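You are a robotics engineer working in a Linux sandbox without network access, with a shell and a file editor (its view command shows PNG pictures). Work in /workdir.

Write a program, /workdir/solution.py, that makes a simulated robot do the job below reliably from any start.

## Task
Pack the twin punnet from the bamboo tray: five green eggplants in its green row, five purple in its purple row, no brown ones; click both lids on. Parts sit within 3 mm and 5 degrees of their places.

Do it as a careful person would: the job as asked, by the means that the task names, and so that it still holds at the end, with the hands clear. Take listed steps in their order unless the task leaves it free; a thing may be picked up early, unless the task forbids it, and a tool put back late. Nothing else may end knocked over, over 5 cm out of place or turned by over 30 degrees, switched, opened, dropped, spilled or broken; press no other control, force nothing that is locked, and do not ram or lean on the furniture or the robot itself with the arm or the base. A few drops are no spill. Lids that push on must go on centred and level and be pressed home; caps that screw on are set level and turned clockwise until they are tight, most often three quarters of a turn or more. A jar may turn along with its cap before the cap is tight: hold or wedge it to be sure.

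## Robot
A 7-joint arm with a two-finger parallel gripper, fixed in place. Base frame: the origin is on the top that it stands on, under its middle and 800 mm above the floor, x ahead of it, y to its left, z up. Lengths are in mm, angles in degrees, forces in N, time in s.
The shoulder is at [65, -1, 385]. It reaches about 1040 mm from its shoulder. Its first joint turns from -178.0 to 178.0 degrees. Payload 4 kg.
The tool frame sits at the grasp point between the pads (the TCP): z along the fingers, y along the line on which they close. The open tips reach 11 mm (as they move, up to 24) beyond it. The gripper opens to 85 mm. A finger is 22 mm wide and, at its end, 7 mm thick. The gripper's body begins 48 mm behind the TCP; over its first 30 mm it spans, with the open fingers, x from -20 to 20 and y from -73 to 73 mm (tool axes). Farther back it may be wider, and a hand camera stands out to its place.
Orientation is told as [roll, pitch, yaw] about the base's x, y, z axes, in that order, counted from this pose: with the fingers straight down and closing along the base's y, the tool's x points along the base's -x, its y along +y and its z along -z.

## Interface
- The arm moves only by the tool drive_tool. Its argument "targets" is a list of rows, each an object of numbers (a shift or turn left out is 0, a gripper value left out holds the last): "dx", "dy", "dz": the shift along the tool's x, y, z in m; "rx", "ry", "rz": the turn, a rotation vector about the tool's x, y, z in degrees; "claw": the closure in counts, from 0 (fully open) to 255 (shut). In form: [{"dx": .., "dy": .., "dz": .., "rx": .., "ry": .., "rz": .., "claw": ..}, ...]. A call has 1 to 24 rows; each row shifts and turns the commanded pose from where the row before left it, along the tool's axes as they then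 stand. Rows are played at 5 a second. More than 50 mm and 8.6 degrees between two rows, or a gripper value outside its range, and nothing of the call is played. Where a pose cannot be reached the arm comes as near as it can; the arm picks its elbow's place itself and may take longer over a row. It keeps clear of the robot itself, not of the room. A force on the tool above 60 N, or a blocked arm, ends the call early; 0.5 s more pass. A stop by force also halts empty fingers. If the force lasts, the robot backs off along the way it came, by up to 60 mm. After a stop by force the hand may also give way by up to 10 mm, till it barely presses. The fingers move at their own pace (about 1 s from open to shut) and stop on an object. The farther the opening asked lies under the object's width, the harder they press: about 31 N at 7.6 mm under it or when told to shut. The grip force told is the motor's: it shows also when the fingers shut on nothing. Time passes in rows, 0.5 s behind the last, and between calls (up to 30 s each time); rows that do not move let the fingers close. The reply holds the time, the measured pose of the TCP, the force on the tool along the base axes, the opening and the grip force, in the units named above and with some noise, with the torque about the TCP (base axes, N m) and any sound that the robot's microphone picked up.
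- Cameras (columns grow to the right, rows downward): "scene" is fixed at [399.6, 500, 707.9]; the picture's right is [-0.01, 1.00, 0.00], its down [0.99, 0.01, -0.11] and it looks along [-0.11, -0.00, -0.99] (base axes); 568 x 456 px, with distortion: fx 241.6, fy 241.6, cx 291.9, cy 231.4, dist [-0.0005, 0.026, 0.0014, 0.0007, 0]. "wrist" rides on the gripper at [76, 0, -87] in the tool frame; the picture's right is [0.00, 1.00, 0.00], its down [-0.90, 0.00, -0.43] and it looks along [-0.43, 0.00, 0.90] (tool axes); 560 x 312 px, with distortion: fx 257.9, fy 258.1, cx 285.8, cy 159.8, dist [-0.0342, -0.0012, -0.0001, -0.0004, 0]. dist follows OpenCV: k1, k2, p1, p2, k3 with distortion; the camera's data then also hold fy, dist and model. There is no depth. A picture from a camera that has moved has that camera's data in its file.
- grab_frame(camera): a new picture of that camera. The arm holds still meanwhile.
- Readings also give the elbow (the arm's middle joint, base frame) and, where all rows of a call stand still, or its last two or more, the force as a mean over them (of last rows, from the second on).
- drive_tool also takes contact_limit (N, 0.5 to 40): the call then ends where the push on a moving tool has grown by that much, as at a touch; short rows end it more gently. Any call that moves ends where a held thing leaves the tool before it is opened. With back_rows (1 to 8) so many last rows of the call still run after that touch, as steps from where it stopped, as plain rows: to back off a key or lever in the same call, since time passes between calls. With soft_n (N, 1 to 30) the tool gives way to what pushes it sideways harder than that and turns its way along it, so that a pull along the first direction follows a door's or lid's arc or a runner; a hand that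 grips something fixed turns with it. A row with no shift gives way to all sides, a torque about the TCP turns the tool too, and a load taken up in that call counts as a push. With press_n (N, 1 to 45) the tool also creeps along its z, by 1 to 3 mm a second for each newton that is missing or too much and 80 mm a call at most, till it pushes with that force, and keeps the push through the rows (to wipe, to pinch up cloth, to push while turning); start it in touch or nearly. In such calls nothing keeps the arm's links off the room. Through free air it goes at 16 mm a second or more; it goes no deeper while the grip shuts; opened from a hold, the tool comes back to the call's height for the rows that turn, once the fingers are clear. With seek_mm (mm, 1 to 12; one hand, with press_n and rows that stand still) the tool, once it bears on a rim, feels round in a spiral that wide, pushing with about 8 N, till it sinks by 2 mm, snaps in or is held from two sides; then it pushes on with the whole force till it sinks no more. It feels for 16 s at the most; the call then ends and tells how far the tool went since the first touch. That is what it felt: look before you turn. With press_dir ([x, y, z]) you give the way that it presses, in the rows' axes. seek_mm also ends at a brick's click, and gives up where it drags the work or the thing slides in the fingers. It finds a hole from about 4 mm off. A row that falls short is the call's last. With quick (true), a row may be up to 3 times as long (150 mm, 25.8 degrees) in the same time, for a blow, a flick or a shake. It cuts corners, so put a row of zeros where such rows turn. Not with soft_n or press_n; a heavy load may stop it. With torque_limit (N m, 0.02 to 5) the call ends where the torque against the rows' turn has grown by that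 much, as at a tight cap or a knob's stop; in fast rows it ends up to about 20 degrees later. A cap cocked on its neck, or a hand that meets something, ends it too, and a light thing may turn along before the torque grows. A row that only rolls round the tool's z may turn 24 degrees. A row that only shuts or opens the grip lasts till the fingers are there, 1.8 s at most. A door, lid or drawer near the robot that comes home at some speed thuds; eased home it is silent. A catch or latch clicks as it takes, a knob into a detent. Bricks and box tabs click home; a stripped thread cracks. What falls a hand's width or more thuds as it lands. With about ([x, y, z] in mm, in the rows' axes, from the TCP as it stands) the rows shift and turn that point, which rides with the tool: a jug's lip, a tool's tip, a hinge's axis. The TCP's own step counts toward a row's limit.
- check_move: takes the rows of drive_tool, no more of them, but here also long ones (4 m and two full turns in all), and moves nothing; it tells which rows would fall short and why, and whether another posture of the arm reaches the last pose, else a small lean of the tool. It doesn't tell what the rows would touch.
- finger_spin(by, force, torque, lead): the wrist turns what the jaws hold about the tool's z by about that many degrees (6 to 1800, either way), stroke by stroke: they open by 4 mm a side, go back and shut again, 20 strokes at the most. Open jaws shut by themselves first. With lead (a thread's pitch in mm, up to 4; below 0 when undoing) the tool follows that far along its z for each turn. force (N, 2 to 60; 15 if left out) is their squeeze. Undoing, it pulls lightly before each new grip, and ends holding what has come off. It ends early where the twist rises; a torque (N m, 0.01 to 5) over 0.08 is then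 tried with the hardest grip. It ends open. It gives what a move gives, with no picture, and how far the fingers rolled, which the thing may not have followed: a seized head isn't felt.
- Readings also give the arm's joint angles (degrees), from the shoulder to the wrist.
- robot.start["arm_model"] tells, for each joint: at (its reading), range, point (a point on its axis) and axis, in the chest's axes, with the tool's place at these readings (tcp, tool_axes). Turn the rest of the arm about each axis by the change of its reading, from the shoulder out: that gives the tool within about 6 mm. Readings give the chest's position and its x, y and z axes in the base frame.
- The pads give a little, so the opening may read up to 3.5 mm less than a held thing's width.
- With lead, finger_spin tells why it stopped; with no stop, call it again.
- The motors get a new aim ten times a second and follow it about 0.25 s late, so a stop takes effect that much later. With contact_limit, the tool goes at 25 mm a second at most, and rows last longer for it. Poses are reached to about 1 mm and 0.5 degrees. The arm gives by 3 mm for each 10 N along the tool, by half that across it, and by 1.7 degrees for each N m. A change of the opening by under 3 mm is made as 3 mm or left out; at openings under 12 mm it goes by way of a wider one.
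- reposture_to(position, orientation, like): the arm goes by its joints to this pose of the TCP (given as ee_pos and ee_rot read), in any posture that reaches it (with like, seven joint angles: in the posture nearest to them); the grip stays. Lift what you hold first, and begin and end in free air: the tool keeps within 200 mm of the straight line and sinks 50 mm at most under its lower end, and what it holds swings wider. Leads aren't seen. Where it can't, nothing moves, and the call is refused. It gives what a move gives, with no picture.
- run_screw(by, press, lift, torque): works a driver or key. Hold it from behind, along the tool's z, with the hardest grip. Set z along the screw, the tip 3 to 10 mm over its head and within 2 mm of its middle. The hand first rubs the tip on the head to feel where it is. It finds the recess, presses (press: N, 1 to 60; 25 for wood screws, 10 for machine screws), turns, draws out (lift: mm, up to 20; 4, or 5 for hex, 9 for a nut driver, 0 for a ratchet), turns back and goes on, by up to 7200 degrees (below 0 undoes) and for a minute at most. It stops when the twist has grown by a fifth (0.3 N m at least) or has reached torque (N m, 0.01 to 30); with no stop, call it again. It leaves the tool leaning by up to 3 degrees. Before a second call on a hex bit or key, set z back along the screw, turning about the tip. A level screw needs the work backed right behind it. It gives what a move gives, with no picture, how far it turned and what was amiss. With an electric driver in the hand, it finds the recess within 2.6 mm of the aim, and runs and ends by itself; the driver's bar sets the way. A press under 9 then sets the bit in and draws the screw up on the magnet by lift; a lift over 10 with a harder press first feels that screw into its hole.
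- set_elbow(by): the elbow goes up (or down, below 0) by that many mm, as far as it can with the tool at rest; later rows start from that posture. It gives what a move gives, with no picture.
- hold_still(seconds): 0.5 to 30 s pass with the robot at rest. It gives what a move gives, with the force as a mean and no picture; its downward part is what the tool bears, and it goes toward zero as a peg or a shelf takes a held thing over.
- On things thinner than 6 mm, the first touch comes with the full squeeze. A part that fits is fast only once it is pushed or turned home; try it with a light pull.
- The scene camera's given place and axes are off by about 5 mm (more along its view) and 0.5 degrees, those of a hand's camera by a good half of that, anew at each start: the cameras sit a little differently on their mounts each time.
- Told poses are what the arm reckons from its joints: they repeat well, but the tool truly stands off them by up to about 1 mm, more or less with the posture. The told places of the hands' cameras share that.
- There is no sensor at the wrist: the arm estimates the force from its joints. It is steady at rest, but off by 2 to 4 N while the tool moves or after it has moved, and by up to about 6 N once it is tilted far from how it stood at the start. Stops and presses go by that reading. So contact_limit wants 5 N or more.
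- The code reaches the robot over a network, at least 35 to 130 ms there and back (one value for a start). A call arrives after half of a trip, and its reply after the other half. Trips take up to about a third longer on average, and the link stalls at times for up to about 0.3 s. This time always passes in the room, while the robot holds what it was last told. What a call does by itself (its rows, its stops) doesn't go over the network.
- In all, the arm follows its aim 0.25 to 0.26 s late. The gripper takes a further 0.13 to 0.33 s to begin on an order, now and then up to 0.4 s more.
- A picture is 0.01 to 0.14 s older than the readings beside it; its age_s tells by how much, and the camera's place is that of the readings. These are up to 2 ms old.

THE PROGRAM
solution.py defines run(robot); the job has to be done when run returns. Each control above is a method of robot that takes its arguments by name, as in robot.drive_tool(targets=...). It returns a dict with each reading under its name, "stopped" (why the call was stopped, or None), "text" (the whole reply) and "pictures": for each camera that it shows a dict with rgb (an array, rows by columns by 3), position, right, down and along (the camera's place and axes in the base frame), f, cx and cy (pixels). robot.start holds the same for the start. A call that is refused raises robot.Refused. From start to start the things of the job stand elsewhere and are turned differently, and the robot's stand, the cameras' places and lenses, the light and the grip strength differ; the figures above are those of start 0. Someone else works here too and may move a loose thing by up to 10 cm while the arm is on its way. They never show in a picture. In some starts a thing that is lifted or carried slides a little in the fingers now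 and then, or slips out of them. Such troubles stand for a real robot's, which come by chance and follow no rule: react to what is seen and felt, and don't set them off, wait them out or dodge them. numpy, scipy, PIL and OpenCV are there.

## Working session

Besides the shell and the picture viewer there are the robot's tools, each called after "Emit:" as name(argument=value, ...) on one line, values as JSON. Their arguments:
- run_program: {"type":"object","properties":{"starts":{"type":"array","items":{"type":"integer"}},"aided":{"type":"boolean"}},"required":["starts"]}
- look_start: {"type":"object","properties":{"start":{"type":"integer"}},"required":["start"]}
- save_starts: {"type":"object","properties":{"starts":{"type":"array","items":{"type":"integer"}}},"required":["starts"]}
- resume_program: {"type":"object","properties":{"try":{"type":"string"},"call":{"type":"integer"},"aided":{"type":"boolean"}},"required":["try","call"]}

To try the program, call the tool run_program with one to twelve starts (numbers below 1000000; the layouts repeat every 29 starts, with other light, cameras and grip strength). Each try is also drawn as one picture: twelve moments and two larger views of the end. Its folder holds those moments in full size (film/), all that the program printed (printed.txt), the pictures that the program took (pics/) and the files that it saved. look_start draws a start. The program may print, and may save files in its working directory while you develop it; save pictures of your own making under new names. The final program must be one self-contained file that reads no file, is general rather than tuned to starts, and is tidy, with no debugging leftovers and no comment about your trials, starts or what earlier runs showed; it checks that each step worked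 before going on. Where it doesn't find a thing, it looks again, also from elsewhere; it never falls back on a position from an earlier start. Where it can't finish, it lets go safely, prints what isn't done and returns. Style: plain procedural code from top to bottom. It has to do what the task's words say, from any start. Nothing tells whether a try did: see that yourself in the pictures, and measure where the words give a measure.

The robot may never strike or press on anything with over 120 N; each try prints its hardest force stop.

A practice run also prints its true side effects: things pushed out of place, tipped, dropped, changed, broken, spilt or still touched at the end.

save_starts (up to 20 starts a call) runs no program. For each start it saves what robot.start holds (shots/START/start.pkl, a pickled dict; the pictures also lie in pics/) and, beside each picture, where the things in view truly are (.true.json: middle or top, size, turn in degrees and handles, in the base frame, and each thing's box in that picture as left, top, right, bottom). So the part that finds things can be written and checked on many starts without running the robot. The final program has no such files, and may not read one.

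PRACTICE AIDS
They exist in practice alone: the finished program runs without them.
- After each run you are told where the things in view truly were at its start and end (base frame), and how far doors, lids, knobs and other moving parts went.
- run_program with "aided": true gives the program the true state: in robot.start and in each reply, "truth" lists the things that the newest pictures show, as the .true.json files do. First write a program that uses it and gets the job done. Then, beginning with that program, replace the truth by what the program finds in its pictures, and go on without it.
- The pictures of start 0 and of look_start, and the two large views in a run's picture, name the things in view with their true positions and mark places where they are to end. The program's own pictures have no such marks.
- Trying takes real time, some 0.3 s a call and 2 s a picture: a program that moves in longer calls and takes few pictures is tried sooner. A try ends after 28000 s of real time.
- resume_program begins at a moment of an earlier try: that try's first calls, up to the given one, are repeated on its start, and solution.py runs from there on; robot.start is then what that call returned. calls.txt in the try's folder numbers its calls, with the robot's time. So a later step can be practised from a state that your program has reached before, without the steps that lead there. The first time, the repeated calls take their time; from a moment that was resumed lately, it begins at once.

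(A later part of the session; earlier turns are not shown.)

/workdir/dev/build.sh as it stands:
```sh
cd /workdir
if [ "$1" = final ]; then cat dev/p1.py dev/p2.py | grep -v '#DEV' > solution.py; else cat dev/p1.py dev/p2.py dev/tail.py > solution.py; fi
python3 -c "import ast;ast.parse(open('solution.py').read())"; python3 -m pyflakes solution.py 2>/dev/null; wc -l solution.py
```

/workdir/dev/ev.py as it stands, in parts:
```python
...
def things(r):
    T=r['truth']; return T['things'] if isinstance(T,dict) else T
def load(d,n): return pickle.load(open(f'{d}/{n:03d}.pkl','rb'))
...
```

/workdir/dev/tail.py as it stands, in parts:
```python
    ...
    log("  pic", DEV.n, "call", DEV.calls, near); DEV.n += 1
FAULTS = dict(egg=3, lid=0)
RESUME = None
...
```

```bash
cd /workdir; cat dev/sum.py; ls runs | tail -12; ls runs/036_start180 | head -20; grep -n "seat\|== egg\|row \|!!" runs/036_start180/log.txt | tail -80; sed -n 335,362p dev/p2.py
```

```text
import sys,re,glob,os,pickle
sys.path.insert(0,'/workdir/dev')
from ev import *
for d in sorted(glob.glob(f'/workdir/runs/{sys.argv[1]}_start*'),key=lambda d:int(d.split('start')[-1])):
    L=open(d+'/log.txt').read()
    P=open(d+'/printed.txt').read().strip()
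    r=pickle.load(open(sorted(glob.glob(d+'/*.pkl'))[-1],'rb'));o=''
    if r['truth']:
        T=things(r);pu=[t for t in T if t['name']=='twin punnet']
        if pu:
            Q=(*pu[0]['centre'][:2],round(r['punnet'][2]/45)*45);E=[]
            for t in T:
                rel=relative(Q,t['centre'])
                if 'trimmed' in t['name'] and abs(rel[0])<60: E.append((np.hypot(abs(rel[0])-31,wrap(rel[1],42.5)),t['tilt']))
                if 'lid' in t['name']: o+=f" L{np.hypot(abs(rel[0])-31,rel[1]):.0f}/{rel[2]:.0f}/{t['tilt']}"
            o+=f" E{len(E)} {max([e[0] for e in E]+[0]):.1f} t{max([e[1] for e in E]+[0])}"
    print(d.split('start')[-1],'eggs',L.count('== egg'),'grips',len(re.findall('^gripped',L,re.M)),'!!',L.count('!! '),'lids',' '.join(x.replace(' ','').replace('(-90,0,0)','U') for x in re.findall(r'== lid.*(\(.*\))',L)),'held',L.count('lid held'),re.findall('## heard: (.*)',L),'left',L.count('left the tool'),o,P[:100].replace('\n','|'))
034_start228
034_start229
035_start170
035_start177
035_start178
035_start179
035_start180
035_start194
036_start177
036_start178
036_start179
036_start180
000.pkl
001.pkl
002.pkl
003.pkl
004.pkl
005.pkl
006.pkl
007.pkl
008.pkl
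009.pkl
010.pkl
011.pkl
012.pkl
013.pkl
014.pkl
015.pkl
016.pkl
017.pkl
018.pkl
019.pkl
21:== egg -1 [532.7 384.6  23. ] to [417.2 250.   30. ]
34:!! injected egg 4 9
36:!! egg lost
45:!! egg failed
85:row -1 [0, 1, 2, 3, 4]
90:== egg -1 [468.4 294.3  36. ] to [417.2 250.   30. ]
107:  sink 47.83 [417.1 249.2  52.1] 33.70 [-0.7  0.4  1.4] 0 stopped in row 5: the force on the tool changed by as much a
125:  sink 47.83 [411.1 258.5  50.5] 32.30 [-0.9  0.1  2.3] 0 stopped in row 5: the force on the tool changed by as much a
143:  sink 47.80 [416.  251.3  50.9] 32.80 [-0.3  1.9  2.7] 0 stopped in row 5: the force on the tool changed by as much a
150:== egg -1 [493.5 424.6  23. ] to [387.1 280.   30. ]
163:!! injected egg 5 9
165:!! egg lost
174:!! egg failed
208:row -1 [1, 2, 3, 4]
213:== egg -1 [432.5 328.   36. ] to [387.1 280.   30. ]
245:  sink 47.40 [388.1 281.1  50.4] 32.80 [1.2 0.1 1. ] 0 stopped in row 5: the force on the tool changed by as much a
260:  sink 46.25 [396.2 264.7  53. ] 32.80 [0.7 3.6 1.9] 0 stopped in row 5: the force on the tool changed by as much a
278:  sink 45.24 [398.1 270.4  50.6] 33.70 [-0.3  2.1  1.6] 0 stopped in row 5: the force on the tool changed by as much a
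296:  sink 48.93 [389.5 274.6  51.9] 32.30 [-0.6  3.5  0.7] 0 stopped in row 5: the force on the tool changed by as much a
314:  sink 47.47 [384.2 281.4  50.8] 32.30 [-2.9  2.3  2.4] 0 stopped in row 5: the force on the tool changed by as much a
321:== egg 1 [456.4 474.   23. ] to [461.  293.8  30. ]
338:  sink 47.80 [461.8 293.8  50.6] 32.30 [-1.4  1.9 -0.4] 0 stopped in row 5: the force on the tool changed by as much a
345:== egg 1 [418.8 517.   23. ] to [430.9 323.9  30. ]
358:!! injected egg 5 9
360:!! egg lost
372:  sink 48.40 [430.6 324.6  50.5] 34.80 [-2.9  1.9  1.6] 0 stopped in row 5: the force on the tool changed by as much a
387:  sink 44.36 [419.3 333.3  49.1] 33.70 [-1.4  0.8  0.6] 0 stopped in row 5: the force on the tool changed by as much a
405:  sink 44.75 [419.9 333.4  48.6] 34.10 [-1.6 -0.8  1.7] 0 stopped in row 5: the force on the tool changed by as much a
423:  sink 47.90 [437.2 317.9  50.8] 31.70 [1.1 2.2 3.1] 0 stopped in row 5: the force on the tool changed by as much a
441:  sink 49.32 [438.8 321.4  52.3] 31.70 [-1.6  1.   1.7] 0 stopped in row 5: the force on the tool changed by as much a
448:== egg 1 [575.2 422.7  23. ] to [400.9 353.9  30. ]
465:  sink 47.60 [400.7 353.3  50.5] 32.80 [-1.1  1.   2.8] 0 stopped in row 5: the force on the tool changed by as much a
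472:== egg 1 [540.  466.5  23. ] to [370.8 384.   30. ]
489:  sink 47.70 [370.8 383.6  50.8] 31.70 [-0.2  2.9  0.6] 0 stopped in row 5: the force on the tool changed by as much a
496:== egg -1 [500.2 512.3  23. ] to [357.1 310.1  30. ]
513:  sink 48.00 [357.3 310.2  50.7] 33.70 [-1.   1.6  3.7] 0 stopped in row 5: the force on the tool changed by as much a
520:== egg -1 [460.1 555.7  23. ] to [327.  340.1  30. ]
537:  sink 48.00 [326.5 339.7  51.1] 32.80 [-1.   1.   2.4] 0 stopped in row 5: the force on the tool changed by as much a
544:== egg -1 [585.8 502.6  23. ] to [296.9 370.1  30. ]
561:  sink 48.10 [297.3 369.8  51. ] 33.20 [1.3 2.9 0.5] 0 stopped in row 5: the force on the tool changed by as much a
568:== egg 1 [502.5 591.1  23. ] to [340.7 414.   30. ]
585:  sink 48.00 [340.8 413.7  51.2] 31.70 [0.9 2.3 3. ] 0 stopped in row 5: the force on the tool changed by as much a
609:  sink 47.70 [387.1 281.3  50.7] 32.80 [-1.4  2.5  0.7] 0 stopped in row 5: the force on the tool changed by as much a
625:row -1 []
640:  sink 48.10 [460.2 293.8  51.1] 32.30 [0.5 2.5 1.1] 0 stopped in row 5: the force on the tool changed by as much a
659:row 1 []
678:row -1 []
694:row 1 []
697:lid on row None
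724:lid on row [0.5 0.6 1.7] [0.  0.  0.2]
727:  sink 67.70 [401.2 354.3  82.4] 29.90 [-1.6  0.4  2.7] 1 stopped in row 11: the force on the tool changed by as much 
731:lid on row [ 0.6  0.5 -0. ] [0.  0.  0.1]
734:lid on row None
754:lid on row None
781:lid on row [0.7 0.5 1.2] [ 0.   0.  -0.1]
784:  sink 67.70 [357.4 310.6  83. ] 20.00 [-1.7  2.2  3. ] 2 stopped in row 11: the force on the tool changed by as much 
788:lid on row [0.7 0.7 0.6] [ 0.  0. -0.]


def seat_egg(arm, cell, colour):
    """Tell whether an eggplant is in this cell, and set it straight if it is off centre or tipped.

    Where no calyx shows clearly, the fingers feel whether there is one, and then roll it till it shows.
    It may still be rocking, so every correction goes by a second look.
    """
    upright, goal = across_rows(arm), cell
    arm.askew.discard(tuple(cell))
    for looks in range(1, 22):
        view = look_into_cell(arm, cell)
        ray, share = outline_egg(view, cell, 7)
        middle = on_level(view.place, ray, EGG_IN_CELL)
        stalk, match = egg_axis(view, middle, colour)
        offset = middle - cell - frame_shift(view, arm.punnet)
        log("egg", share, (offset @ turn("z", arm.punnet[2]))[:2], tilt_of(stalk), match)  #DEV
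        if share < 0.35 or not has_colour(view, middle, colour):
            return False
        if match < 0.66 and tilt_of(stalk) < 90:
            stalk = upright[:, 0]
        if np.linalg.norm(offset) < 2 and tilt_of(stalk) < 8:
            return True
        if looks == 1 and match < 0.75:
            if not shift_egg(arm, middle, upright, cell, upright):
                return False
        elif looks % 2:
            take_note(arm, arm.robot.hold_still(seconds=2))
```

```bash
cd /workdir; sed -n 586,696p runs/036_start180/log.txt | grep -v "move"; python3 - <<'E'
import sys,glob,pickle
sys.path.insert(0,'dev')
from ev import *
r=pickle.load(open(sorted(glob.glob('runs/036_start180/*.pkl'))[-1],'rb'))
for t in things(r): print(t['name'],t['centre'],t['yaw'],t['tilt'])
E
```

```text
  sink 51.20 [340.8 413.8  51.2] 31.70 [1.1 2.3 2.6] 0 
  pic 130 call 541 [('ant', [372.0, 384.0, 31.0], -55.0, 3)]
egg 0.93 [-0.  -0.6] 3.49 0.89
  pic 131 call 543 []
egg 0.81 [ 0.9 -0.4] 0.37 0.92
  pic 132 call 545 [('ant', [418.0, 251.0, 31.0], -112.0, 3)]
egg 0.90 [ 1.1 -1.9] 0.45 0.91
  pic 133 call 548 [('ant', [418.0, 251.0, 31.0], -112.0, 3)]
egg 0.86 [ 1.1 -1.8] 0.50 0.91
  sink 51.00 [389.2 280.4  51. ] 46.00 [-0.1  1.7  0.9] 0 
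gripped [388.9 280.1  30. ] [389.2 280.5  50.7] 32.80 13.80
  pic 134 call 552 [('ant', [389.0, 280.0, 31.0], -92.0, 3)]
held
  pic 135 call 555 [('ant', [387.0, 281.0, 41.0], -92.0, 3)]
  sink 47.70 [387.1 281.3  50.7] 32.80 [-1.4  2.5  0.7] 0 stopped in row 5: the force on the tool changed by as much a
  sink 50.70 [387.2 281.2  50.7] 32.80 [-1.7  2.3  0.6] 0 
  pic 136 call 563 [('ant', [418.0, 251.0, 31.0], -112.0, 3)]
egg 0.89 [ 0.8 -0.2] 0.39 0.92
  pic 137 call 565 [('ant', [387.0, 281.0, 31.0], -92.0, 3)]
egg 0.94 [ 0.2 -0.7] 5.66 0.92
  pic 138 call 567 [('ant', [358.0, 310.0, 31.0], 42.0, 3)]
egg 0.75 [-0.4 -0.3] 3.96 0.95
  pic 139 call 569 [('ant', [327.0, 340.0, 31.0], 147.0, 3)]
egg 0.83 [ 0.2 -1.9] 4.03 0.94
row -1 []
  pic 140 call 571 []
egg 0.90 [ 2.7 -1.5] 3.98 0.94
  pic 141 call 574 []
egg 0.90 [ 2.6 -1.5] 4.27 0.94
  sink 51.00 [463.8 295.4  51.1] 46.00 [1.1 1.  0.6] 0 
gripped [463.7 295.5  30. ] [463.8 295.5  51.1] 32.30 12.80
  pic 142 call 578 [('ant', [464.0, 295.0, 31.0], 33.0, 3)]
held
  pic 143 call 581 [('ant', [461.0, 293.0, 41.0], 33.0, 3)]
  sink 48.10 [460.2 293.8  51.1] 32.30 [0.5 2.5 1.1] 0 stopped in row 5: the force on the tool changed by as much a
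  sink 51.10 [460.3 293.8  51.1] 32.30 [0.7 2.7 0.9] 0 
  pic 144 call 589 []
egg 0.82 [-0.4 -0.1] 3.99 0.93
  pic 145 call 591 [('ant', [460.0, 294.0, 31.0], 33.0, 3)]
egg 0.96 [ 0.7 -0.1] 4.35 0.92
  pic 146 call 593 [('ant', [431.0, 324.0, 30.0], 19.0, 4)]
egg 0.94 [-0.  -0.3] 2.49 0.84
  pic 147 call 595 [('ant', [401.0, 354.0, 31.0], -167.0, 3)]
egg 0.97 [ 0.6 -1.1] 2.91 0.80
  pic 148 call 597 [('ant', [372.0, 384.0, 31.0], -55.0, 3)]
egg 0.90 [-0.1 -0.6] 3.51 0.88
row 1 []
  pic 149 call 599 []
egg 0.83 [ 1.  -0.4] 0.72 0.92
  pic 150 call 601 [('ant', [418.0, 251.0, 31.0], -112.0, 3)]
egg 0.93 [ 0.8 -0.2] 0.38 0.92
  pic 151 call 603 [('ant', [387.0, 281.0, 31.0], -92.0, 3)]
egg 0.86 [ 0.3 -0.5] 5.37 0.92
  pic 152 call 605 [('ant', [358.0, 310.0, 31.0], 42.0, 3)]
egg 0.69 [-0.4  0.1] 2.83 0.94
  pic 153 call 607 [('ant', [327.0, 340.0, 31.0], 147.0, 3)]
egg 0.89 [ 0.3 -2. ] 3.04 0.95
  pic 154 call 610 [('ant', [327.0, 340.0, 31.0], 147.0, 3)]
egg 0.79 [ 0.3 -1.7] 3.60 0.95
row -1 []
  pic 155 call 612 []
egg 0.86 [-0.4 -0.2] 4.14 0.94
  pic 156 call 614 [('ant', [460.0, 294.0, 31.0], 33.0, 3)]
egg 0.92 [ 0.6 -0. ] 4.38 0.92
  pic 157 call 616 [('ant', [431.0, 324.0, 30.0], 19.0, 4)]
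egg 0.96 [ 0.  -0.3] 2.54 0.83
  pic 158 call 618 [('ant', [401.0, 354.0, 31.0], -167.0, 3)]
egg 0.97 [ 0.5 -1.4] 3.25 0.82
  pic 159 call 620 [('ant', [372.0, 384.0, 31.0], -55.0, 3)]
egg 0.90 [-0.  -0.7] 3.64 0.89
row 1 []
  pic 160 call 622 [('ant', [401.0, 354.0, 31.0], -167.0, 3)]
trimmed eggplant [342.0, 414.0, 31.0] 89.0 3
trimmed eggplant [327.0, 340.0, 31.0] 147.0 3
trimmed eggplant [431.0, 324.0, 30.0] 19.0 4
trimmed eggplant [358.0, 310.0, 31.0] 42.0 3
trimmed eggplant [461.0, 294.0, 31.0] 33.0 3
trimmed eggplant [298.0, 369.0, 31.0] -17.0 3
trimmed eggplant [372.0, 384.0, 31.0] -55.0 3
trimmed eggplant [387.0, 281.0, 31.0] -92.0 3
trimmed eggplant [401.0, 354.0, 31.0] -167.0 3
trimmed eggplant [418.0, 251.0, 31.0] -112.0 3
punnet lid [401.0, 355.0, 39.0] -135.0 0
punnet lid [357.0, 311.0, 39.0] -135.0 0
twin punnet [379.0, 333.0, 18.0] -135.0 0
bamboo tray [519.0, 488.0, 8.0] -139.0 0
spoiled eggplant [620.0, 459.0, 24.0] 169.0 3
spoiled eggplant [545.0, 549.0, 24.0] 140.0 3
```

```bash
cd /workdir; sed -i 's/FAULTS = dict(egg=3, lid=0)/FAULTS = dict(egg=0, lid=0)/' dev/tail.py; sh dev/build.sh final; grep -n "DEV\|pickle\|[^.]log(\|open(" solution.py; awk 'length>118{print FILENAME": "FNR": "length}' solution.py; grep -n "#" solution.py; cat dev/m031.py | head -40; ls runs/031_start165
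```

```text
1147 solution.py
19:# The hand (in the tool's axes), the arm's reach and the plate that it stands on.
38:# The punnet and the wooden frame that holds it.
42:# An eggplant: its radius, the height of its body's middle where it can stand, and how the hand holds it.
48:# A lid, with the sticker in the middle of its top.
55:# ---------------------------------------------------------------- geometry
112:# ---------------------------------------------------------------- cameras
183:# ---------------------------------------------------------------- seeing the punnet
295:# ---------------------------------------------------------------- seeing eggplants
411:# ---------------------------------------------------------------- seeing lids
503:# ---------------------------------------------------------------- moving
633:# ---------------------------------------------------------------- looking
698:# ---------------------------------------------------------------- eggplants
902:# ---------------------------------------------------------------- lids
1122:# ---------------------------------------------------------------- the job
1125:    # arm holds the last readings, the commanded pose (aim) and what is known of the job.
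import numpy as np
D={
165:((379,333,-135),[(341,415),(358,311),(462,295),(326,341),(431,324),(298,370),(401,355),(417,251),(371,384),(388,281)],[(401,355),(357,311)]),
166:((504,67,-180),[(536,153),(472,67),(534,-18),(473,110),(535,24),(473,152),(535,109),(472,-18),(535,67),(473,24)],[(535,67),(473,67)]),
167:((379,404,-135),[(342,485),(357,383),(462,365),(327,413),(432,396),(298,441),(372,456),(418,322),(401,426),(387,353)],[(401,426),(357,382)]),
168:((504,67,-180),[(536,151),(473,66),(535,24),(473,109),(535,-19),(472,150),(535,109),(473,-18),(535,66),(472,24)],[(535,67),(473,67)]),
169:((379,333,-135),[(341,414),(358,313),(462,295),(326,343),(432,326),(297,371),(402,356),(417,251),(371,385),(387,281)],[(401,355),(357,311)]),
170:((380,333,-135),[(343,415),(354,310),(431,323),(328,341),(463,294),(297,369),(371,384),(421,248),(402,355),(388,282)],[(402,354),(358,311)]),
171:((344,368,-135),[(306,451),(293,376),(397,359),(322,347),(427,330),(262,406),(336,420),(353,316),(367,391),(382,287)],[(366,390),(322,346)]),
172:((379,333,-135),[(342,415),(358,312),(432,324),(327,341),(462,295),(297,371),(372,385),(417,252),(402,355),(387,282)],[(401,355),(357,311)]),
173:((379,333,-135),[(341,415),(357,312),(462,294),(328,341),(432,326),(298,371),(401,356),(418,251),(371,385),(387,281)],[(401,355),(357,311)]),
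174:((379,333,-135),[(341,414),(358,312),(462,295),(328,340),(432,325),(297,370),(401,355),(418,251),(371,385),(387,281)],[(401,355),(357,311)]),
175:((379,333,-135),[(341,414),(357,311),(461,294),(327,341),(431,325),(296,370),(371,385),(417,250),(401,355),(386,281)],[(401,355),(357,311)]),
176:((503,-33,180),[(534,51),(473,9),(535,-76),(474,-34),(535,-120),(472,52),(535,8),(473,-76),(536,-33),(473,-118)],[(534,-33),(472,-33)]),
}
for s,(p,e,l) in D.items():
    a=np.radians(p[2]+180); R=np.array([[np.cos(a),-np.sin(a)],[np.sin(a),np.cos(a)]])
    c=np.mean(l,0)
    q=(np.array(e)-c)@R
    side=np.array([1,-1]*5)
    k=np.round(q[:,1]/42.5)
    d=np.c_[q[:,0]-31*side,q[:,1]-42.5*k]
    ok=sorted(k[::2])==[-2,-1,0,1,2]==sorted(k[1::2])
    print(s,ok,np.round(np.linalg.norm(d,axis=1),1), 'max',np.linalg.norm(d,axis=1).max().round(1))
    if s==170: print(np.c_[side,k,d.round(1)])
calls.txt
film
film.png
pics
printed.txt
solution.py
```

Emit:
run_program(starts=[182,183,184,185,186,187,188,190,191,192,193,195])

```text
start 182: the program ran to its end; ended at 464 s after 355 calls; force stops 0; side effects: none; picture: runs/037_start182/film.png
truly, at the start (base frame, mm): trimmed eggplant middle [810.0, 99.0, 24.0], turned -40.0 degrees; trimmed eggplant middle [756.0, 106.0, 24.0], turned 100.0 degrees; trimmed eggplant middle [699.0, 110.0, 24.0], turned -74.0 degrees; trimmed eggplant middle [751.0, 47.0, 24.0], turned -5.0 degrees; trimmed eggplant middle [693.0, 53.0, 24.0], turned -14.0 degrees; trimmed eggplant middle [801.0, -22.0, 24.0], turned -155.0 degrees; trimmed eggplant middle [744.0, -13.0, 24.0], turned -101.0 degrees; trimmed eggplant middle [683.0, -8.0, 24.0], turned 72.0 degrees; trimmed eggplant middle [736.0, -69.0, 24.0],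 turned 145.0 degrees; trimmed eggplant middle [680.0, -63.0, 24.0], turned 171.0 degrees; punnet lid middle [434.0, 15.0, 21.0], turned 179.0 degrees; punnet lid middle [303.0, 42.0, 21.0], turned 154.0 degrees; twin punnet middle [553.0, 17.0, 18.0], turned -180.0 degrees; bamboo tray middle [745.0, 16.0, 8.0], turned 174.0 degrees; spoiled eggplant middle [808.0, 39.0, 24.0], turned 93.0 degrees; spoiled eggplant middle [793.0, -77.0, 24.0], turned 122.0 degrees
truly, at the end (base frame, mm): trimmed eggplant middle [586.0, 101.0, 31.0], turned 39.0 degrees; trimmed eggplant middle [524.0, 59.0, 31.0], turned 100.0 degrees; trimmed eggplant middle [584.0, -27.0, 31.0], turned -75.0 degrees; trimmed eggplant middle [522.0, 17.0, 31.0], turned -6.0 degrees; trimmed eggplant middle [585.0, -69.0, 31.0], turned -14.0 degrees; trimmed eggplant middle [523.0, 101.0, 31.0], turned -63.0 degrees; trimmed eggplant middle [586.0, 58.0, 31.0], turned -102.0 degrees; trimmed eggplant middle [522.0, -27.0, 31.0], turned 73.0 degrees; trimmed eggplant middle [586.0, 16.0, 31.0], turned 146.0 degrees; trimmed eggplant middle [523.0, -68.0, 31.0], turned 171.0 degrees; punnet lid middle [585.0, 17.0, 39.0], turned -180.0 degrees; punnet lid middle [523.0, 17.0, 39.0], turned -180.0 degrees; twin punnet middle [554.0, 17.0, 18.0], turned -180.0 degrees; bamboo tray middle [745.0, 16.0, 8.0], turned 174.0 degrees; spoiled eggplant middle [808.0, 39.0, 24.0], turned 93.0 degrees; spoiled eggplant middle [793.0, -77.0, 24.0], turned 122.0 degrees

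start 183: the program ran to its end; ended at 364 s after 283 calls; force stops 0; side effects: none; picture: runs/037_start183/film.png
truly, at the start (base frame, mm): trimmed eggplant middle [546.0, 595.0, 24.0], turned 12.0 degrees; trimmed eggplant middle [507.0, 556.0, 24.0], turned 152.0 degrees; trimmed eggplant middle [467.0, 515.0, 24.0], turned -23.0 degrees; trimmed eggplant middle [549.0, 516.0, 24.0], turned 46.0 degrees; trimmed eggplant middle [509.0, 474.0, 24.0], turned 38.0 degrees; trimmed eggplant middle [635.0, 513.0, 24.0], turned -103.0 degrees; trimmed eggplant middle [592.0, 473.0, 24.0], turned -50.0 degrees; trimmed eggplant middle [550.0, 429.0, 24.0], turned 124.0 degrees; trimmed eggplant middle [631.0, 433.0, 24.0], turned -163.0 degrees; trimmed eggplant middle [591.0, 392.0, 24.0], turned -137.0 degrees; punnet lid middle [343.0, 259.0, 21.0], turned -132.0 degrees; punnet lid middle [327.0, 134.0, 21.0], turned -145.0 degrees; twin punnet middle [414.0, 368.0, 18.0], turned -135.0 degrees
truly, at the end (base frame, mm): trimmed eggplant middle [377.0, 451.0, 31.0], turned 96.0 degrees; trimmed eggplant middle [394.0, 346.0, 31.0], turned 151.0 degrees; trimmed eggplant middle [496.0, 330.0, 31.0], turned -24.0 degrees; trimmed eggplant middle [363.0, 376.0, 31.0], turned 46.0 degrees; trimmed eggplant middle [467.0, 360.0, 31.0], turned 38.0 degrees; trimmed eggplant middle [334.0, 406.0, 31.0], turned -11.0 degrees; trimmed eggplant middle [407.0, 420.0, 31.0], turned -50.0 degrees; trimmed eggplant middle [454.0, 286.0, 31.0], turned 123.0 degrees; trimmed eggplant middle [436.0, 389.0, 31.0], turned -163.0 degrees; trimmed eggplant middle [423.0, 316.0, 31.0], turned -137.0 degrees; punnet lid middle [437.0, 390.0, 39.0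], turned -135.0 degrees; punnet lid middle [393.0, 346.0, 39.0], turned -135.0 degrees; twin punnet middle [415.0, 368.0, 18.0], turned -135.0 degrees; bamboo tray middle [570.0, 493.0, 8.0], turned -135.0 degrees; spoiled eggplant middle [591.0, 556.0, 24.0], turned 145.0 degrees; spoiled eggplant middle [673.0, 472.0, 24.0], turned 174.0 degrees
truly, parts that move: scale needle turns from -60 (shut) to 410 (open) degrees: -0 at the start, -0 to -0 on the way, -0 at the end; dial scale cradle slides from -2 (shut) to 16 (open) mm: -0 at the start, -0 to -0 on the way, -0 at the end

start 184: the program ran to its end; ended at 356 s after 283 calls; force stops 0; side effects: none; picture: runs/037_start184/film.png
truly, at the start (base frame, mm): trimmed eggplant middle [506.0, 623.0, 24.0], turned 15.0 degrees; trimmed eggplant middle [469.0, 582.0, 24.0], turned 154.0 degrees; trimmed eggplant middle [432.0, 539.0, 24.0], turned -20.0 degrees; trimmed eggplant middle [514.0, 544.0, 24.0], turned 49.0 degrees; trimmed eggplant middle [476.0, 501.0, 24.0], turned 41.0 degrees; trimmed eggplant middle [600.0, 546.0, 24.0], turned -100.0 degrees; trimmed eggplant middle [559.0, 504.0, 24.0], turned -47.0 degrees; trimmed eggplant middle [519.0, 457.0, 24.0], turned 127.0 degrees; trimmed eggplant middle [600.0, 465.0, 24.0], turned -160.0 degrees; trimmed eggplant middle [562.0, 423.0, 24.0], turned -134.0 degrees; punnet lid middle [297.0, 295.0, 21.0], turned -137.0 degrees; punnet lid middle [202.0, 228.0, 21.0], turned -128.0 degrees; twin punnet middle [379.0, 403.0, 18.0], turned -135.0 degrees
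truly, at the end (base frame, mm): trimmed eggplant middle [341.0, 485.0, 31.0], turned 95.0 degrees; trimmed eggplant middle [357.0, 381.0, 31.0], turned 154.0 degrees; trimmed eggplant middle [461.0, 366.0, 31.0], turned -20.0 degrees; trimmed eggplant middle [328.0, 411.0, 31.0], turned 50.0 degrees; trimmed eggplant middle [432.0, 394.0, 31.0], turned 41.0 degrees; trimmed eggplant middle [297.0, 441.0, 31.0], turned -11.0 degrees; trimmed eggplant middle [401.0, 426.0, 31.0], turned -47.0 degrees; trimmed eggplant middle [418.0, 322.0, 31.0], turned 126.0 degrees; trimmed eggplant middle [371.0, 455.0, 31.0], turned -160.0 degrees; trimmed eggplant middle [387.0, 352.0, 31.0], turned -134.0 degrees; punnet lid middle [401.0, 426.0, 39.0], turned -135.0 degrees; punnet lid middle [357.0, 382.0, 39.0], turned -135.0 degrees; twin punnet middle [379.0, 404.0, 18.0], turned -135.0 degrees; bamboo tray middle [536.0, 522.0, 8.0], turned -132.0 degrees; spoiled eggplant middle [554.0, 586.0, 24.0], turned 148.0 degrees; spoiled eggplant middle [639.0, 507.0, 24.0], turned 177.0 degrees

start 185: the program ran to its end; ended at 424 s after 324 calls; force stops 0; side effects: none; picture: runs/037_start185/film.png
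truly, at the start (base frame, mm): trimmed eggplant middle [531.0, 568.0, 24.0], turned 6.0 degrees; trimmed eggplant middle [488.0, 533.0, 24.0], turned 146.0 degrees; trimmed eggplant middle [445.0, 495.0, 24.0], turned -29.0 degrees; trimmed eggplant middle [527.0, 489.0, 24.0], turned 41.0 degrees; trimmed eggplant middle [483.0, 451.0, 24.0], turned 32.0 degrees; trimmed eggplant middle [612.0, 477.0, 24.0], turned -109.0 degrees; trimmed eggplant middle [566.0, 442.0, 24.0], turned -55.0 degrees; trimmed eggplant middle [519.0, 402.0, 24.0], turned 118.0 degrees; trimmed eggplant middle [600.0, 398.0, 24.0], turned -169.0 degrees; trimmed eggplant middle [557.0, 361.0, 24.0], turned -143.0 degrees; punnet lid middle [294.0, 244.0, 21.0], turned -137.0 degrees; punnet lid middle [245.0, 116.0, 21.0], turned -142.0 degrees; scale bowl middle [658.0, -134.0, 212.0], turned -135.0 degrees; dial scale cradle middle [658.0, -134.0, 185.0], slid to -0.0 (shut -2.0, open 16.0); scale needle middle [608.0, -85.0, 94.0], turned to -0.0 degrees (shut -60.0, open 410.0); dial scale middle [657.0, -134.0, 83.0], turned -135.0 degrees
truly, at the end (base frame, mm): trimmed eggplant middle [341.0, 414.0, 31.0], turned 94.0 degrees; trimmed eggplant middle [328.0, 341.0, 31.0], turned 146.0 degrees; trimmed eggplant middle [433.0, 325.0, 31.0], turned -28.0 degrees; trimmed eggplant middle [358.0, 312.0, 31.0], turned 40.0 degrees; trimmed eggplant middle [463.0, 295.0, 31.0], turned 32.0 degrees; trimmed eggplant middle [299.0, 372.0, 31.0], turned -18.0 degrees; trimmed eggplant middle [372.0, 385.0, 31.0], turned -59.0 degrees; trimmed eggplant middle [387.0, 281.0, 31.0], turned 117.0 degrees; trimmed eggplant middle [402.0, 356.0, 31.0], turned -168.0 degrees; trimmed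 eggplant middle [416.0, 250.0, 31.0], turned -143.0 degrees; punnet lid middle [401.0, 355.0, 39.0], turned -135.0 degrees; punnet lid middle [357.0, 311.0, 39.0], turned -135.0 degrees; twin punnet middle [379.0, 333.0, 18.0], turned -135.0 degrees; bamboo tray middle [545.0, 464.0, 8.0], turned -140.0 degrees; spoiled eggplant middle [572.0, 524.0, 24.0], turned 139.0 degrees; spoiled eggplant middle [646.0, 433.0, 24.0], turned 168.0 degrees
truly, parts that move: dial scale cradle slides from -2 (shut) to 16 (open) mm: -0 at the start, -0 to -0 on the way, -0 at the end; scale needle turns from -60 (shut) to 410 (open) degrees: -0 at the start, -0 to -0 on the way, -0 at the end

start 186: the program ran to its end; ended at 440 s after 344 calls; force stops 0; side effects: none; picture: runs/037_start186/film.png
truly, at the start (base frame, mm): trimmed eggplant middle [509.0, 560.0, 24.0], turned 15.0 degrees; trimmed eggplant middle [472.0, 519.0, 24.0], turned 155.0 degrees; trimmed eggplant middle [435.0, 476.0, 24.0], turned -20.0 degrees; trimmed eggplant middle [517.0, 481.0, 24.0], turned 49.0 degrees; trimmed eggplant middle [478.0, 438.0, 24.0], turned 41.0 degrees; trimmed eggplant middle [602.0, 483.0, 24.0], turned -100.0 degrees; trimmed eggplant middle [562.0, 441.0, 24.0], turned -47.0 degrees; trimmed eggplant middle [522.0, 394.0, 24.0], turned 127.0 degrees; trimmed eggplant middle [603.0, 402.0, 24.0], turned -160.0 degrees; trimmed eggplant middle [565.0, 360.0, 24.0], turned -134.0 degrees; punnet lid middle [293.0, 229.0, 21.0], turned -133.0 degrees; punnet lid middle [249.0, 142.0, 21.0], turned -145.0 degrees; scale bowl middle [658.0, -134.0, 212.0], turned -135.0 degrees; dial scale cradle middle [658.0, -134.0, 185.0], slid to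 -0.0 (shut -2.0, open 16.0); scale needle middle [608.0, -85.0, 94.0], turned to -0.0 degrees (shut -60.0, open 410.0); dial scale middle [657.0, -134.0, 83.0], turned -135.0 degrees
truly, at the end (base frame, mm): trimmed eggplant middle [343.0, 416.0, 31.0], turned 99.0 degrees; trimmed eggplant middle [357.0, 312.0, 31.0], turned 154.0 degrees; trimmed eggplant middle [462.0, 295.0, 31.0], turned -21.0 degrees; trimmed eggplant middle [328.0, 341.0, 31.0], turned 49.0 degrees; trimmed eggplant middle [432.0, 325.0, 31.0], turned 41.0 degrees; trimmed eggplant middle [299.0, 372.0, 31.0], turned -7.0 degrees; trimmed eggplant middle [402.0, 355.0, 31.0], turned -47.0 degrees; trimmed eggplant middle [418.0, 252.0, 31.0], turned 127.0 degrees; trimmed eggplant middle [372.0, 386.0, 31.0], turned -160.0 degrees; trimmed eggplant middle [387.0, 282.0, 31.0], turned -134.0 degrees; punnet lid middle [401.0, 355.0, 39.0], turned -135.0 degrees; punnet lid middle [357.0, 311.0, 39.0], turned -135.0 degrees; twin punnet middle [379.0, 333.0, 18.0], turned -135.0 degrees; bamboo tray middle [539.0, 459.0, 8.0], turned -131.0 degrees; spoiled eggplant middle [556.0, 523.0, 24.0], turned 148.0 degrees; spoiled eggplant middle [642.0, 444.0, 24.0], turned 177.0 degrees
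truly, parts that move: dial scale cradle slides from -2 (shut) to 16 (open) mm: -0 at the start, -0 to -0 on the way, -0 at the end; scale needle turns from -60 (shut) to 410 (open) degrees: -0 at the start, -0 to -0 on the way, -0 at the end

start 187: the program ran to its end; ended at 372 s after 288 calls; force stops 0; side effects: none; picture: runs/037_start187/film.png
truly, at the start (base frame, mm): trimmed eggplant middle [561.0, 568.0, 24.0], turned 15.0 degrees; trimmed eggplant middle [524.0, 527.0, 24.0], turned 155.0 degrees; trimmed eggplant middle [488.0, 483.0, 24.0], turned -19.0 degrees; trimmed eggplant middle [569.0, 489.0, 24.0], turned 50.0 degrees; trimmed eggplant middle [531.0, 446.0, 24.0], turned 42.0 degrees; trimmed eggplant middle [655.0, 492.0, 24.0], turned -100.0 degrees; trimmed eggplant middle [615.0, 450.0, 24.0], turned -46.0 degrees; trimmed eggplant middle [576.0, 403.0, 24.0], turned 127.0 degrees; trimmed eggplant middle [656.0, 412.0, 24.0], turned -160.0 degrees; trimmed eggplant middle [619.0, 368.0, 24.0], turned -134.0 degrees; punnet lid middle [325.0, 282.0, 21.0], turned -131.0 degrees; punnet lid middle [217.0, 215.0, 21.0], turned -111.0 degrees; twin punnet middle [414.0, 368.0, 18.0], turned -135.0 degrees; bamboo tray middle [591.0, 468.0, 8.0], turned -131.0 degrees; spoiled eggplant middle [609.0, 532.0, 24.0], turned 148.0 degrees; spoiled eggplant middle [695.0, 454.0, 24.0], turned 177.0 degrees
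truly, at the end (base frame, mm): trimmed eggplant middle [378.0, 449.0, 31.0], turned 102.0 degrees; trimmed eggplant middle [394.0, 347.0, 31.0], turned 154.0 degrees; trimmed eggplant middle [497.0, 329.0, 31.0], turned -20.0 degrees; trimmed eggplant middle [364.0, 377.0, 31.0], turned 50.0 degrees; trimmed eggplant middle [468.0, 360.0, 31.0], turned 42.0 degrees; trimmed eggplant middle [333.0, 405.0, 31.0], turned -4.0 degrees; trimmed eggplant middle [438.0, 390.0, 31.0], turned -47.0 degrees; trimmed eggplant middle [455.0, 286.0, 31.0], turned 128.0 degrees; trimmed eggplant middle [408.0, 419.0, 31.0], turned -60.0 degrees; trimmed eggplant middle [423.0, 316.0, 31.0], turned -134.0 degrees; punnet lid middle [437.0, 390.0, 39.0], turned -135.0 degrees; punnet lid middle [393.0, 346.0, 39.0], turned -135.0 degrees; twin punnet middle [415.0, 368.0, 18.0], turned -135.0 degrees; bamboo tray middle [591.0, 468.0, 8.0], turned -131.0 degrees; spoiled eggplant middle [609.0, 532.0, 24.0], turned 148.0 degrees; spoiled eggplant middle [695.0, 454.0, 24.0], turned 177.0 degrees

start 188: the program ran to its end; ended at 425 s after 313 calls; force stops 0; side effects: none; picture: runs/037_start188/film.png
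truly, at the start (base frame, mm): trimmed eggplant middle [776.0, 120.0, 24.0], turned -36.0 degrees; trimmed eggplant middle [721.0, 123.0, 24.0], turned 103.0 degrees; trimmed eggplant middle [664.0, 124.0, 24.0], turned -71.0 degrees; trimmed eggplant middle [720.0, 64.0, 24.0], turned -2.0 degrees; trimmed eggplant middle [662.0, 67.0, 24.0], turned -10.0 degrees; trimmed eggplant middle [774.0, -2.0, 24.0], turned -151.0 degrees; trimmed eggplant middle [717.0, 4.0, 24.0], turned -98.0 degrees; trimmed eggplant middle [655.0, 5.0, 24.0], turned 76.0 degrees; trimmed eggplant middle [712.0, -52.0, 24.0], turned 149.0 degrees; trimmed eggplant middle [655.0, -50.0, 24.0], turned 175.0 degrees; punnet lid middle [365.0, 95.0, 21.0], turned -180.0 degrees; punnet lid middle [250.0, 31.0, 21.0], turned 180.0 degrees; scale bowl middle [370.0, -460.0, 212.0], turned 180.0 degrees; twin punnet middle [503.0, 67.0, 18.0], turned 180.0 degrees; red carrier bag middle [665.0, -378.0, 22.0]; dial scale middle [370.0, -460.0, 83.0], turned 180.0 degrees
truly, at the end (base frame, mm): trimmed eggplant middle [536.0, 152.0, 31.0], turned 44.0 degrees; trimmed eggplant middle [473.0, 110.0, 31.0], turned 104.0 degrees; trimmed eggplant middle [534.0, 24.0, 31.0], turned -71.0 degrees; trimmed eggplant middle [472.0, 67.0, 31.0], turned -1.0 degrees; trimmed eggplant middle [535.0, -19.0, 31.0], turned -10.0 degrees; trimmed eggplant middle [472.0, 153.0, 31.0], turned -151.0 degrees; trimmed eggplant middle [535.0, 109.0, 31.0], turned -99.0 degrees; trimmed eggplant middle [472.0, -19.0, 31.0], turned 76.0 degrees; trimmed eggplant middle [535.0, 66.0, 31.0], turned 149.0 degrees; trimmed eggplant middle [472.0, 24.0, 31.0], turned 175.0 degrees; punnet lid middle [534.0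, 67.0, 39.0], turned -180.0 degrees; punnet lid middle [472.0, 67.0, 39.0], turned 180.0 degrees; twin punnet middle [503.0, 67.0, 18.0], turned 180.0 degrees; bamboo tray middle [716.0, 33.0, 8.0], turned 177.0 degrees; spoiled eggplant middle [777.0, 60.0, 24.0], turned 97.0 degrees; spoiled eggplant middle [770.0, -57.0, 24.0], turned 126.0 degrees

start 190: the program ran to its end; ended at 420 s after 313 calls; force stops 0; side effects: none; picture: runs/037_start190/film.png
truly, at the start (base frame, mm): trimmed eggplant middle [761.0, 74.0, 24.0], turned -31.0 degrees; trimmed eggplant middle [706.0, 72.0, 24.0], turned 109.0 degrees; trimmed eggplant middle [649.0, 68.0, 24.0], turned -66.0 degrees; trimmed eggplant middle [710.0, 13.0, 24.0], turned 3.0 degrees; trimmed eggplant middle [652.0, 11.0, 24.0], turned -5.0 degrees; trimmed eggplant middle [770.0, -47.0, 24.0], turned -146.0 degrees; trimmed eggplant middle [712.0, -47.0, 24.0], turned -93.0 degrees; trimmed eggplant middle [651.0, -51.0, 24.0], turned 81.0 degrees; trimmed eggplant middle [713.0, -103.0, 24.0], turned 154.0 degrees; trimmed eggplant middle [656.0, -106.0, 24.0], turned 180.0 degrees; punnet lid middle [364.0, -81.0, 21.0], turned -180.0 degrees; punnet lid middle [265.0, -37.0, 21.0], turned -176.0 degrees; twin punnet middle [503.0, -33.0, 18.0], turned 180.0 degrees; bamboo tray middle [709.0, -18.0, 8.0], turned -178.0 degrees; spoiled eggplant middle [770.0, -103.0, 24.0], turned 131.0 degrees; spoiled eggplant middle [768.0, 14.0, 24.0], turned 102.0 degrees
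truly, at the end (base frame, mm): trimmed eggplant middle [535.0, 51.0, 31.0], turned -32.0 degrees; trimmed eggplant middle [472.0, -33.0, 31.0], turned 108.0 degrees; trimmed eggplant middle [533.0, -118.0, 31.0], turned -66.0 degrees; trimmed eggplant middle [472.0, 9.0, 31.0], turned 3.0 degrees; trimmed eggplant middle [534.0, -75.0, 31.0], turned -5.0 degrees; trimmed eggplant middle [472.0, 52.0, 31.0], turned -146.0 degrees; trimmed eggplant middle [534.0, -33.0, 31.0], turned -93.0 degrees; trimmed eggplant middle [471.0, -118.0, 31.0], turned 81.0 degrees; trimmed eggplant middle [534.0, 10.0, 31.0], turned 154.0 degrees; trimmed eggplant middle [471.0, -75.0, 31.0], turned 179.0 degrees; punnet lid middle [534.0, -33.0, 39.0], turned 180.0 degrees; punnet lid middle [472.0, -33.0, 39.0], turned 180.0 degrees; twin punnet middle [503.0, -33.0, 18.0], turned 180.0 degrees; bamboo tray middle [709.0, -18.0, 8.0], turned -178.0 degrees; spoiled eggplant middle [768.0, 14.0, 24.0], turned 102.0 degrees; spoiled eggplant middle [770.0, -103.0, 24.0], turned 131.0 degrees
truly, parts that move: top left drawer unit drawer slides from 0 (shut) to 393 (open) mm: 0 at the start, 0 to 0 on the way, 0 at the end; top right drawer unit drawer slides from 0 (shut) to 393 (open) mm: 0 at the start, 0 to 0 on the way, 0 at the end; zero screw turns from -150 (shut) to 150 (open) degrees: 0 at the start, 0 to 0 on the way, 0 at the end

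start 191: the program ran to its end; ended at 382 s after 312 calls; force stops 0; side effects: none; picture: runs/037_start191/film.png
truly, at the start (base frame, mm): trimmed eggplant middle [494.0, 526.0, 24.0], turned 11.0 degrees; trimmed eggplant middle [454.0, 488.0, 24.0], turned 150.0 degrees; trimmed eggplant middle [414.0, 448.0, 24.0], turned -24.0 degrees; trimmed eggplant middle [496.0, 447.0, 24.0], turned 45.0 degrees; trimmed eggplant middle [455.0, 407.0, 24.0], turned 37.0 degrees; trimmed eggplant middle [582.0, 442.0, 24.0], turned -104.0 degrees; trimmed eggplant middle [538.0, 404.0, 24.0], turned -51.0 degrees; trimmed eggplant middle [495.0, 360.0, 24.0], turned 123.0 degrees; trimmed eggplant middle [576.0, 362.0, 24.0], turned -164.0 degrees; trimmed eggplant middle [536.0, 322.0, 24.0], turned -138.0 degrees; punnet lid middle [259.0, 211.0, 21.0], turned -139.0 degrees; punnet lid middle [206.0, 86.0, 21.0], turned -112.0 degrees; twin punnet middle [344.0, 297.0, 18.0], turned -135.0 degrees
truly, at the end (base frame, mm): trimmed eggplant middle [305.0, 378.0, 31.0], turned 11.0 degrees; trimmed eggplant middle [322.0, 276.0, 31.0], turned 150.0 degrees; trimmed eggplant middle [396.0, 288.0, 31.0], turned -24.0 degrees; trimmed eggplant middle [292.0, 305.0, 31.0], turned 45.0 degrees; trimmed eggplant middle [426.0, 260.0, 31.0], turned 37.0 degrees; trimmed eggplant middle [260.0, 335.0, 31.0], turned -104.0 degrees; trimmed eggplant middle [336.0, 351.0, 31.0], turned -51.0 degrees; trimmed eggplant middle [382.0, 215.0, 31.0], turned 122.0 degrees; trimmed eggplant middle [366.0, 321.0, 31.0], turned -164.0 degrees; trimmed eggplant middle [352.0, 246.0, 31.0], turned -138.0 degrees; punnet lid middle [366.0, 319.0, 39.0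], turned -135.0 degrees; punnet lid middle [322.0, 275.0, 39.0], turned -135.0 degrees; twin punnet middle [344.0, 297.0, 18.0], turned -135.0 degrees; bamboo tray middle [516.0, 424.0, 8.0], turned -136.0 degrees; spoiled eggplant middle [539.0, 486.0, 24.0], turned 144.0 degrees; spoiled eggplant middle [619.0, 401.0, 24.0], turned 173.0 degrees
truly, parts that move: scale needle turns from -60 (shut) to 410 (open) degrees: -0 at the start, -0 to -0 on the way, -0 at the end

start 192: the program ran to its end; ended at 403 s after 321 calls; force stops 0; side effects: none; picture: runs/037_start192/film.png
truly, at the start (base frame, mm): trimmed eggplant middle [433.0, 543.0, 24.0], turned 11.0 degrees; trimmed eggplant middle [393.0, 505.0, 24.0], turned 151.0 degrees; trimmed eggplant middle [354.0, 464.0, 24.0], turned -23.0 degrees; trimmed eggplant middle [436.0, 464.0, 24.0], turned 46.0 degrees; trimmed eggplant middle [395.0, 423.0, 24.0], turned 38.0 degrees; trimmed eggplant middle [522.0, 461.0, 24.0], turned -103.0 degrees; trimmed eggplant middle [479.0, 422.0, 24.0], turned -50.0 degrees; trimmed eggplant middle [436.0, 377.0, 24.0], turned 124.0 degrees; trimmed eggplant middle [517.0, 380.0, 24.0], turned -164.0 degrees; trimmed eggplant middle [477.0, 340.0, 24.0], turned -137.0 degrees; punnet lid middle [249.0, 211.0, 21.0], turned -141.0 degrees; punnet lid middle [219.0, 116.0, 21.0], turned -136.0 degrees; twin punnet middle [344.0, 297.0, 18.0], turned -135.0 degrees; bamboo tray middle [457.0, 441.0, 8.0], turned -135.0 degrees; spoiled eggplant middle [478.0, 504.0, 24.0], turned 144.0 degrees; spoiled eggplant middle [559.0, 420.0, 24.0], turned 173.0 degrees
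truly, at the end (base frame, mm): trimmed eggplant middle [306.0, 377.0, 31.0], turned 13.0 degrees; trimmed eggplant middle [322.0, 275.0, 31.0], turned 151.0 degrees; trimmed eggplant middle [424.0, 257.0, 31.0], turned -24.0 degrees; trimmed eggplant middle [292.0, 306.0, 31.0], turned 46.0 degrees; trimmed eggplant middle [396.0, 289.0, 31.0], turned 38.0 degrees; trimmed eggplant middle [261.0, 335.0, 31.0], turned -103.0 degrees; trimmed eggplant middle [335.0, 349.0, 31.0], turned -50.0 degrees; trimmed eggplant middle [381.0, 214.0, 31.0], turned 123.0 degrees; trimmed eggplant middle [365.0, 319.0, 31.0], turned -163.0 degrees; trimmed eggplant middle [351.0, 245.0, 31.0], turned -137.0 degrees; punnet lid middle [366.0, 319.0, 39.0], turned -135.0 degrees; punnet lid middle [322.0, 275.0, 39.0], turned -135.0 degrees; twin punnet middle [344.0, 297.0, 18.0], turned -135.0 degrees; bamboo tray middle [457.0, 441.0, 8.0], turned -135.0 degrees; spoiled eggplant middle [478.0, 504.0, 24.0], turned 144.0 degrees; spoiled eggplant middle [559.0, 420.0, 24.0], turned 173.0 degrees
truly, parts that move: top left drawer unit drawer slides from 0 (shut) to 393 (open) mm: 0 at the start, 0 to 0 on the way, 0 at the end; top right drawer unit drawer slides from 0 (shut) to 393 (open) mm: 0 at the start, 0 to 0 on the way, 0 at the end

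start 193: the program ran to its end; ended at 501 s after 396 calls; force stops 0; side effects: none; picture: runs/037_start193/film.png
truly, at the start (base frame, mm): trimmed eggplant middle [506.0, 542.0, 24.0], turned 15.0 degrees; trimmed eggplant middle [469.0, 501.0, 24.0], turned 155.0 degrees; trimmed eggplant middle [433.0, 457.0, 24.0], turned -19.0 degrees; trimmed eggplant middle [514.0, 464.0, 24.0], turned 50.0 degrees; trimmed eggplant middle [476.0, 420.0, 24.0], turned 42.0 degrees; trimmed eggplant middle [600.0, 466.0, 24.0], turned -99.0 degrees; trimmed eggplant middle [560.0, 424.0, 24.0], turned -46.0 degrees; trimmed eggplant middle [521.0, 377.0, 24.0], turned 128.0 degrees; trimmed eggplant middle [601.0, 386.0, 24.0], turned -160.0 degrees; trimmed eggplant middle [564.0, 343.0, 24.0], turned -133.0 degrees; punnet lid middle [267.0, 256.0, 21.0], turned -132.0 degrees; punnet lid middle [240.0, 142.0, 21.0], turned -128.0 degrees; twin punnet middle [379.0, 332.0, 18.0], turned -135.0 degrees; bamboo tray middle [537.0, 442.0, 8.0], turned -131.0 degrees; spoiled eggplant middle [554.0, 506.0, 24.0], turned 148.0 degrees; spoiled eggplant middle [640.0, 428.0, 24.0], turned 177.0 degrees
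truly, at the end (base frame, mm): trimmed eggplant middle [342.0, 415.0, 31.0], turned 15.0 degrees; trimmed eggplant middle [358.0, 310.0, 31.0], turned 155.0 degrees; trimmed eggplant middle [461.0, 294.0, 31.0], turned -20.0 degrees; trimmed eggplant middle [328.0, 341.0, 31.0], turned 54.0 degrees; trimmed eggplant middle [433.0, 325.0, 31.0], turned 42.0 degrees; trimmed eggplant middle [297.0, 370.0, 31.0], turned -100.0 degrees; trimmed eggplant middle [402.0, 355.0, 31.0], turned -46.0 degrees; trimmed eggplant middle [418.0, 250.0, 31.0], turned 127.0 degrees; trimmed eggplant middle [371.0, 384.0, 31.0], turned -159.0 degrees; trimmed eggplant middle [387.0, 282.0, 31.0], turned -133.0 degrees; punnet lid middle [401.0, 355.0, 39.0], turned -135.0 degrees; punnet lid middle [358.0, 311.0, 39.0], turned -135.0 degrees; twin punnet middle [379.0, 333.0, 18.0], turned -135.0 degrees; bamboo tray middle [537.0, 442.0, 8.0], turned -131.0 degrees; spoiled eggplant middle [554.0, 506.0, 24.0], turned 148.0 degrees; spoiled eggplant middle [640.0, 428.0, 24.0], turned 177.0 degrees
truly, parts that move: zero screw turns from -150 (shut) to 150 (open) degrees: 0 at the start, 0 to 0 on the way, 0 at the end

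start 195: the program ran to its end; ended at 422 s after 312 calls; force stops 0; side effects: none; picture: runs/037_start195/film.png
truly, at the start (base frame, mm): trimmed eggplant middle [761.0, 178.0, 24.0], turned -32.0 degrees; trimmed eggplant middle [706.0, 177.0, 24.0], turned 108.0 degrees; trimmed eggplant middle [649.0, 174.0, 24.0], turned -67.0 degrees; trimmed eggplant middle [709.0, 119.0, 24.0], turned 2.0 degrees; trimmed eggplant middle [651.0, 117.0, 24.0], turned -6.0 degrees; trimmed eggplant middle [768.0, 57.0, 24.0], turned -147.0 degrees; trimmed eggplant middle [710.0, 58.0, 24.0], turned -94.0 degrees; trimmed eggplant middle [649.0, 55.0, 24.0], turned 80.0 degrees; trimmed eggplant middle [710.0, 2.0, 24.0], turned 153.0 degrees; trimmed eggplant middle [653.0, 0.0, 24.0], turned 179.0 degrees; punnet lid middle [383.0, 60.0, 21.0], turned -177.0 degrees; punnet lid middle [271.0, 18.0, 21.0], turned 167.0 degrees; scale bowl middle [370.0, -460.0, 212.0], turned -180.0 degrees; scale needle middle [370.0, -390.0, 94.0], turned to -0.0 degrees (shut -60.0, open 410.0); dial scale middle [370.0, -459.0, 83.0], turned -180.0 degrees; zero screw middle [288.0, -460.0, 110.0], turned to 0.0 degrees (shut -150.0, open 150.0)
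truly, at the end (base frame, mm): trimmed eggplant middle [536.0, 152.0, 31.0], turned 44.0 degrees; trimmed eggplant middle [472.0, 68.0, 31.0], turned 108.0 degrees; trimmed eggplant middle [535.0, -18.0, 31.0], turned -67.0 degrees; trimmed eggplant middle [473.0, 109.0, 31.0], turned 3.0 degrees; trimmed eggplant middle [535.0, 25.0, 31.0], turned -6.0 degrees; trimmed eggplant middle [472.0, 153.0, 31.0], turned -146.0 degrees; trimmed eggplant middle [534.0, 110.0, 31.0], turned -94.0 degrees; trimmed eggplant middle [473.0, -16.0, 31.0], turned 79.0 degrees; trimmed eggplant middle [535.0, 68.0, 31.0], turned 153.0 degrees; trimmed eggplant middle [471.0, 25.0, 31.0], turned 180.0 degrees; punnet lid middle [535.0, 67.0, 39.0], turned -180.0 degrees; punnet lid middle [473.0, 67.0, 39.0], turned 180.0 degrees; twin punnet middle [504.0, 67.0, 18.0], turned 180.0 degrees; bamboo tray middle [708.0, 88.0, 8.0], turned -178.0 degrees; spoiled eggplant middle [767.0, 119.0, 24.0], turned 101.0 degrees; spoiled eggplant middle [768.0, 2.0, 24.0], turned 130.0 degrees
truly, parts that move: scale needle turns from -60 (shut) to 410 (open) degrees: -0 at the start, -0 to -0 on the way, -0 at the end; zero screw turns from -150 (shut) to 150 (open) degrees: 0 at the start, 0 to 0 on the way, 0 at the end; top left drawer unit drawer slides from 0 (shut) to 393 (open) mm: 0 at the start, 0 to 0 on the way, 0 at the end; top right drawer unit drawer slides from 0 (shut) to 393 (open) mm: 0 at the start, 0 to 0 on the way, 0 at the end
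```

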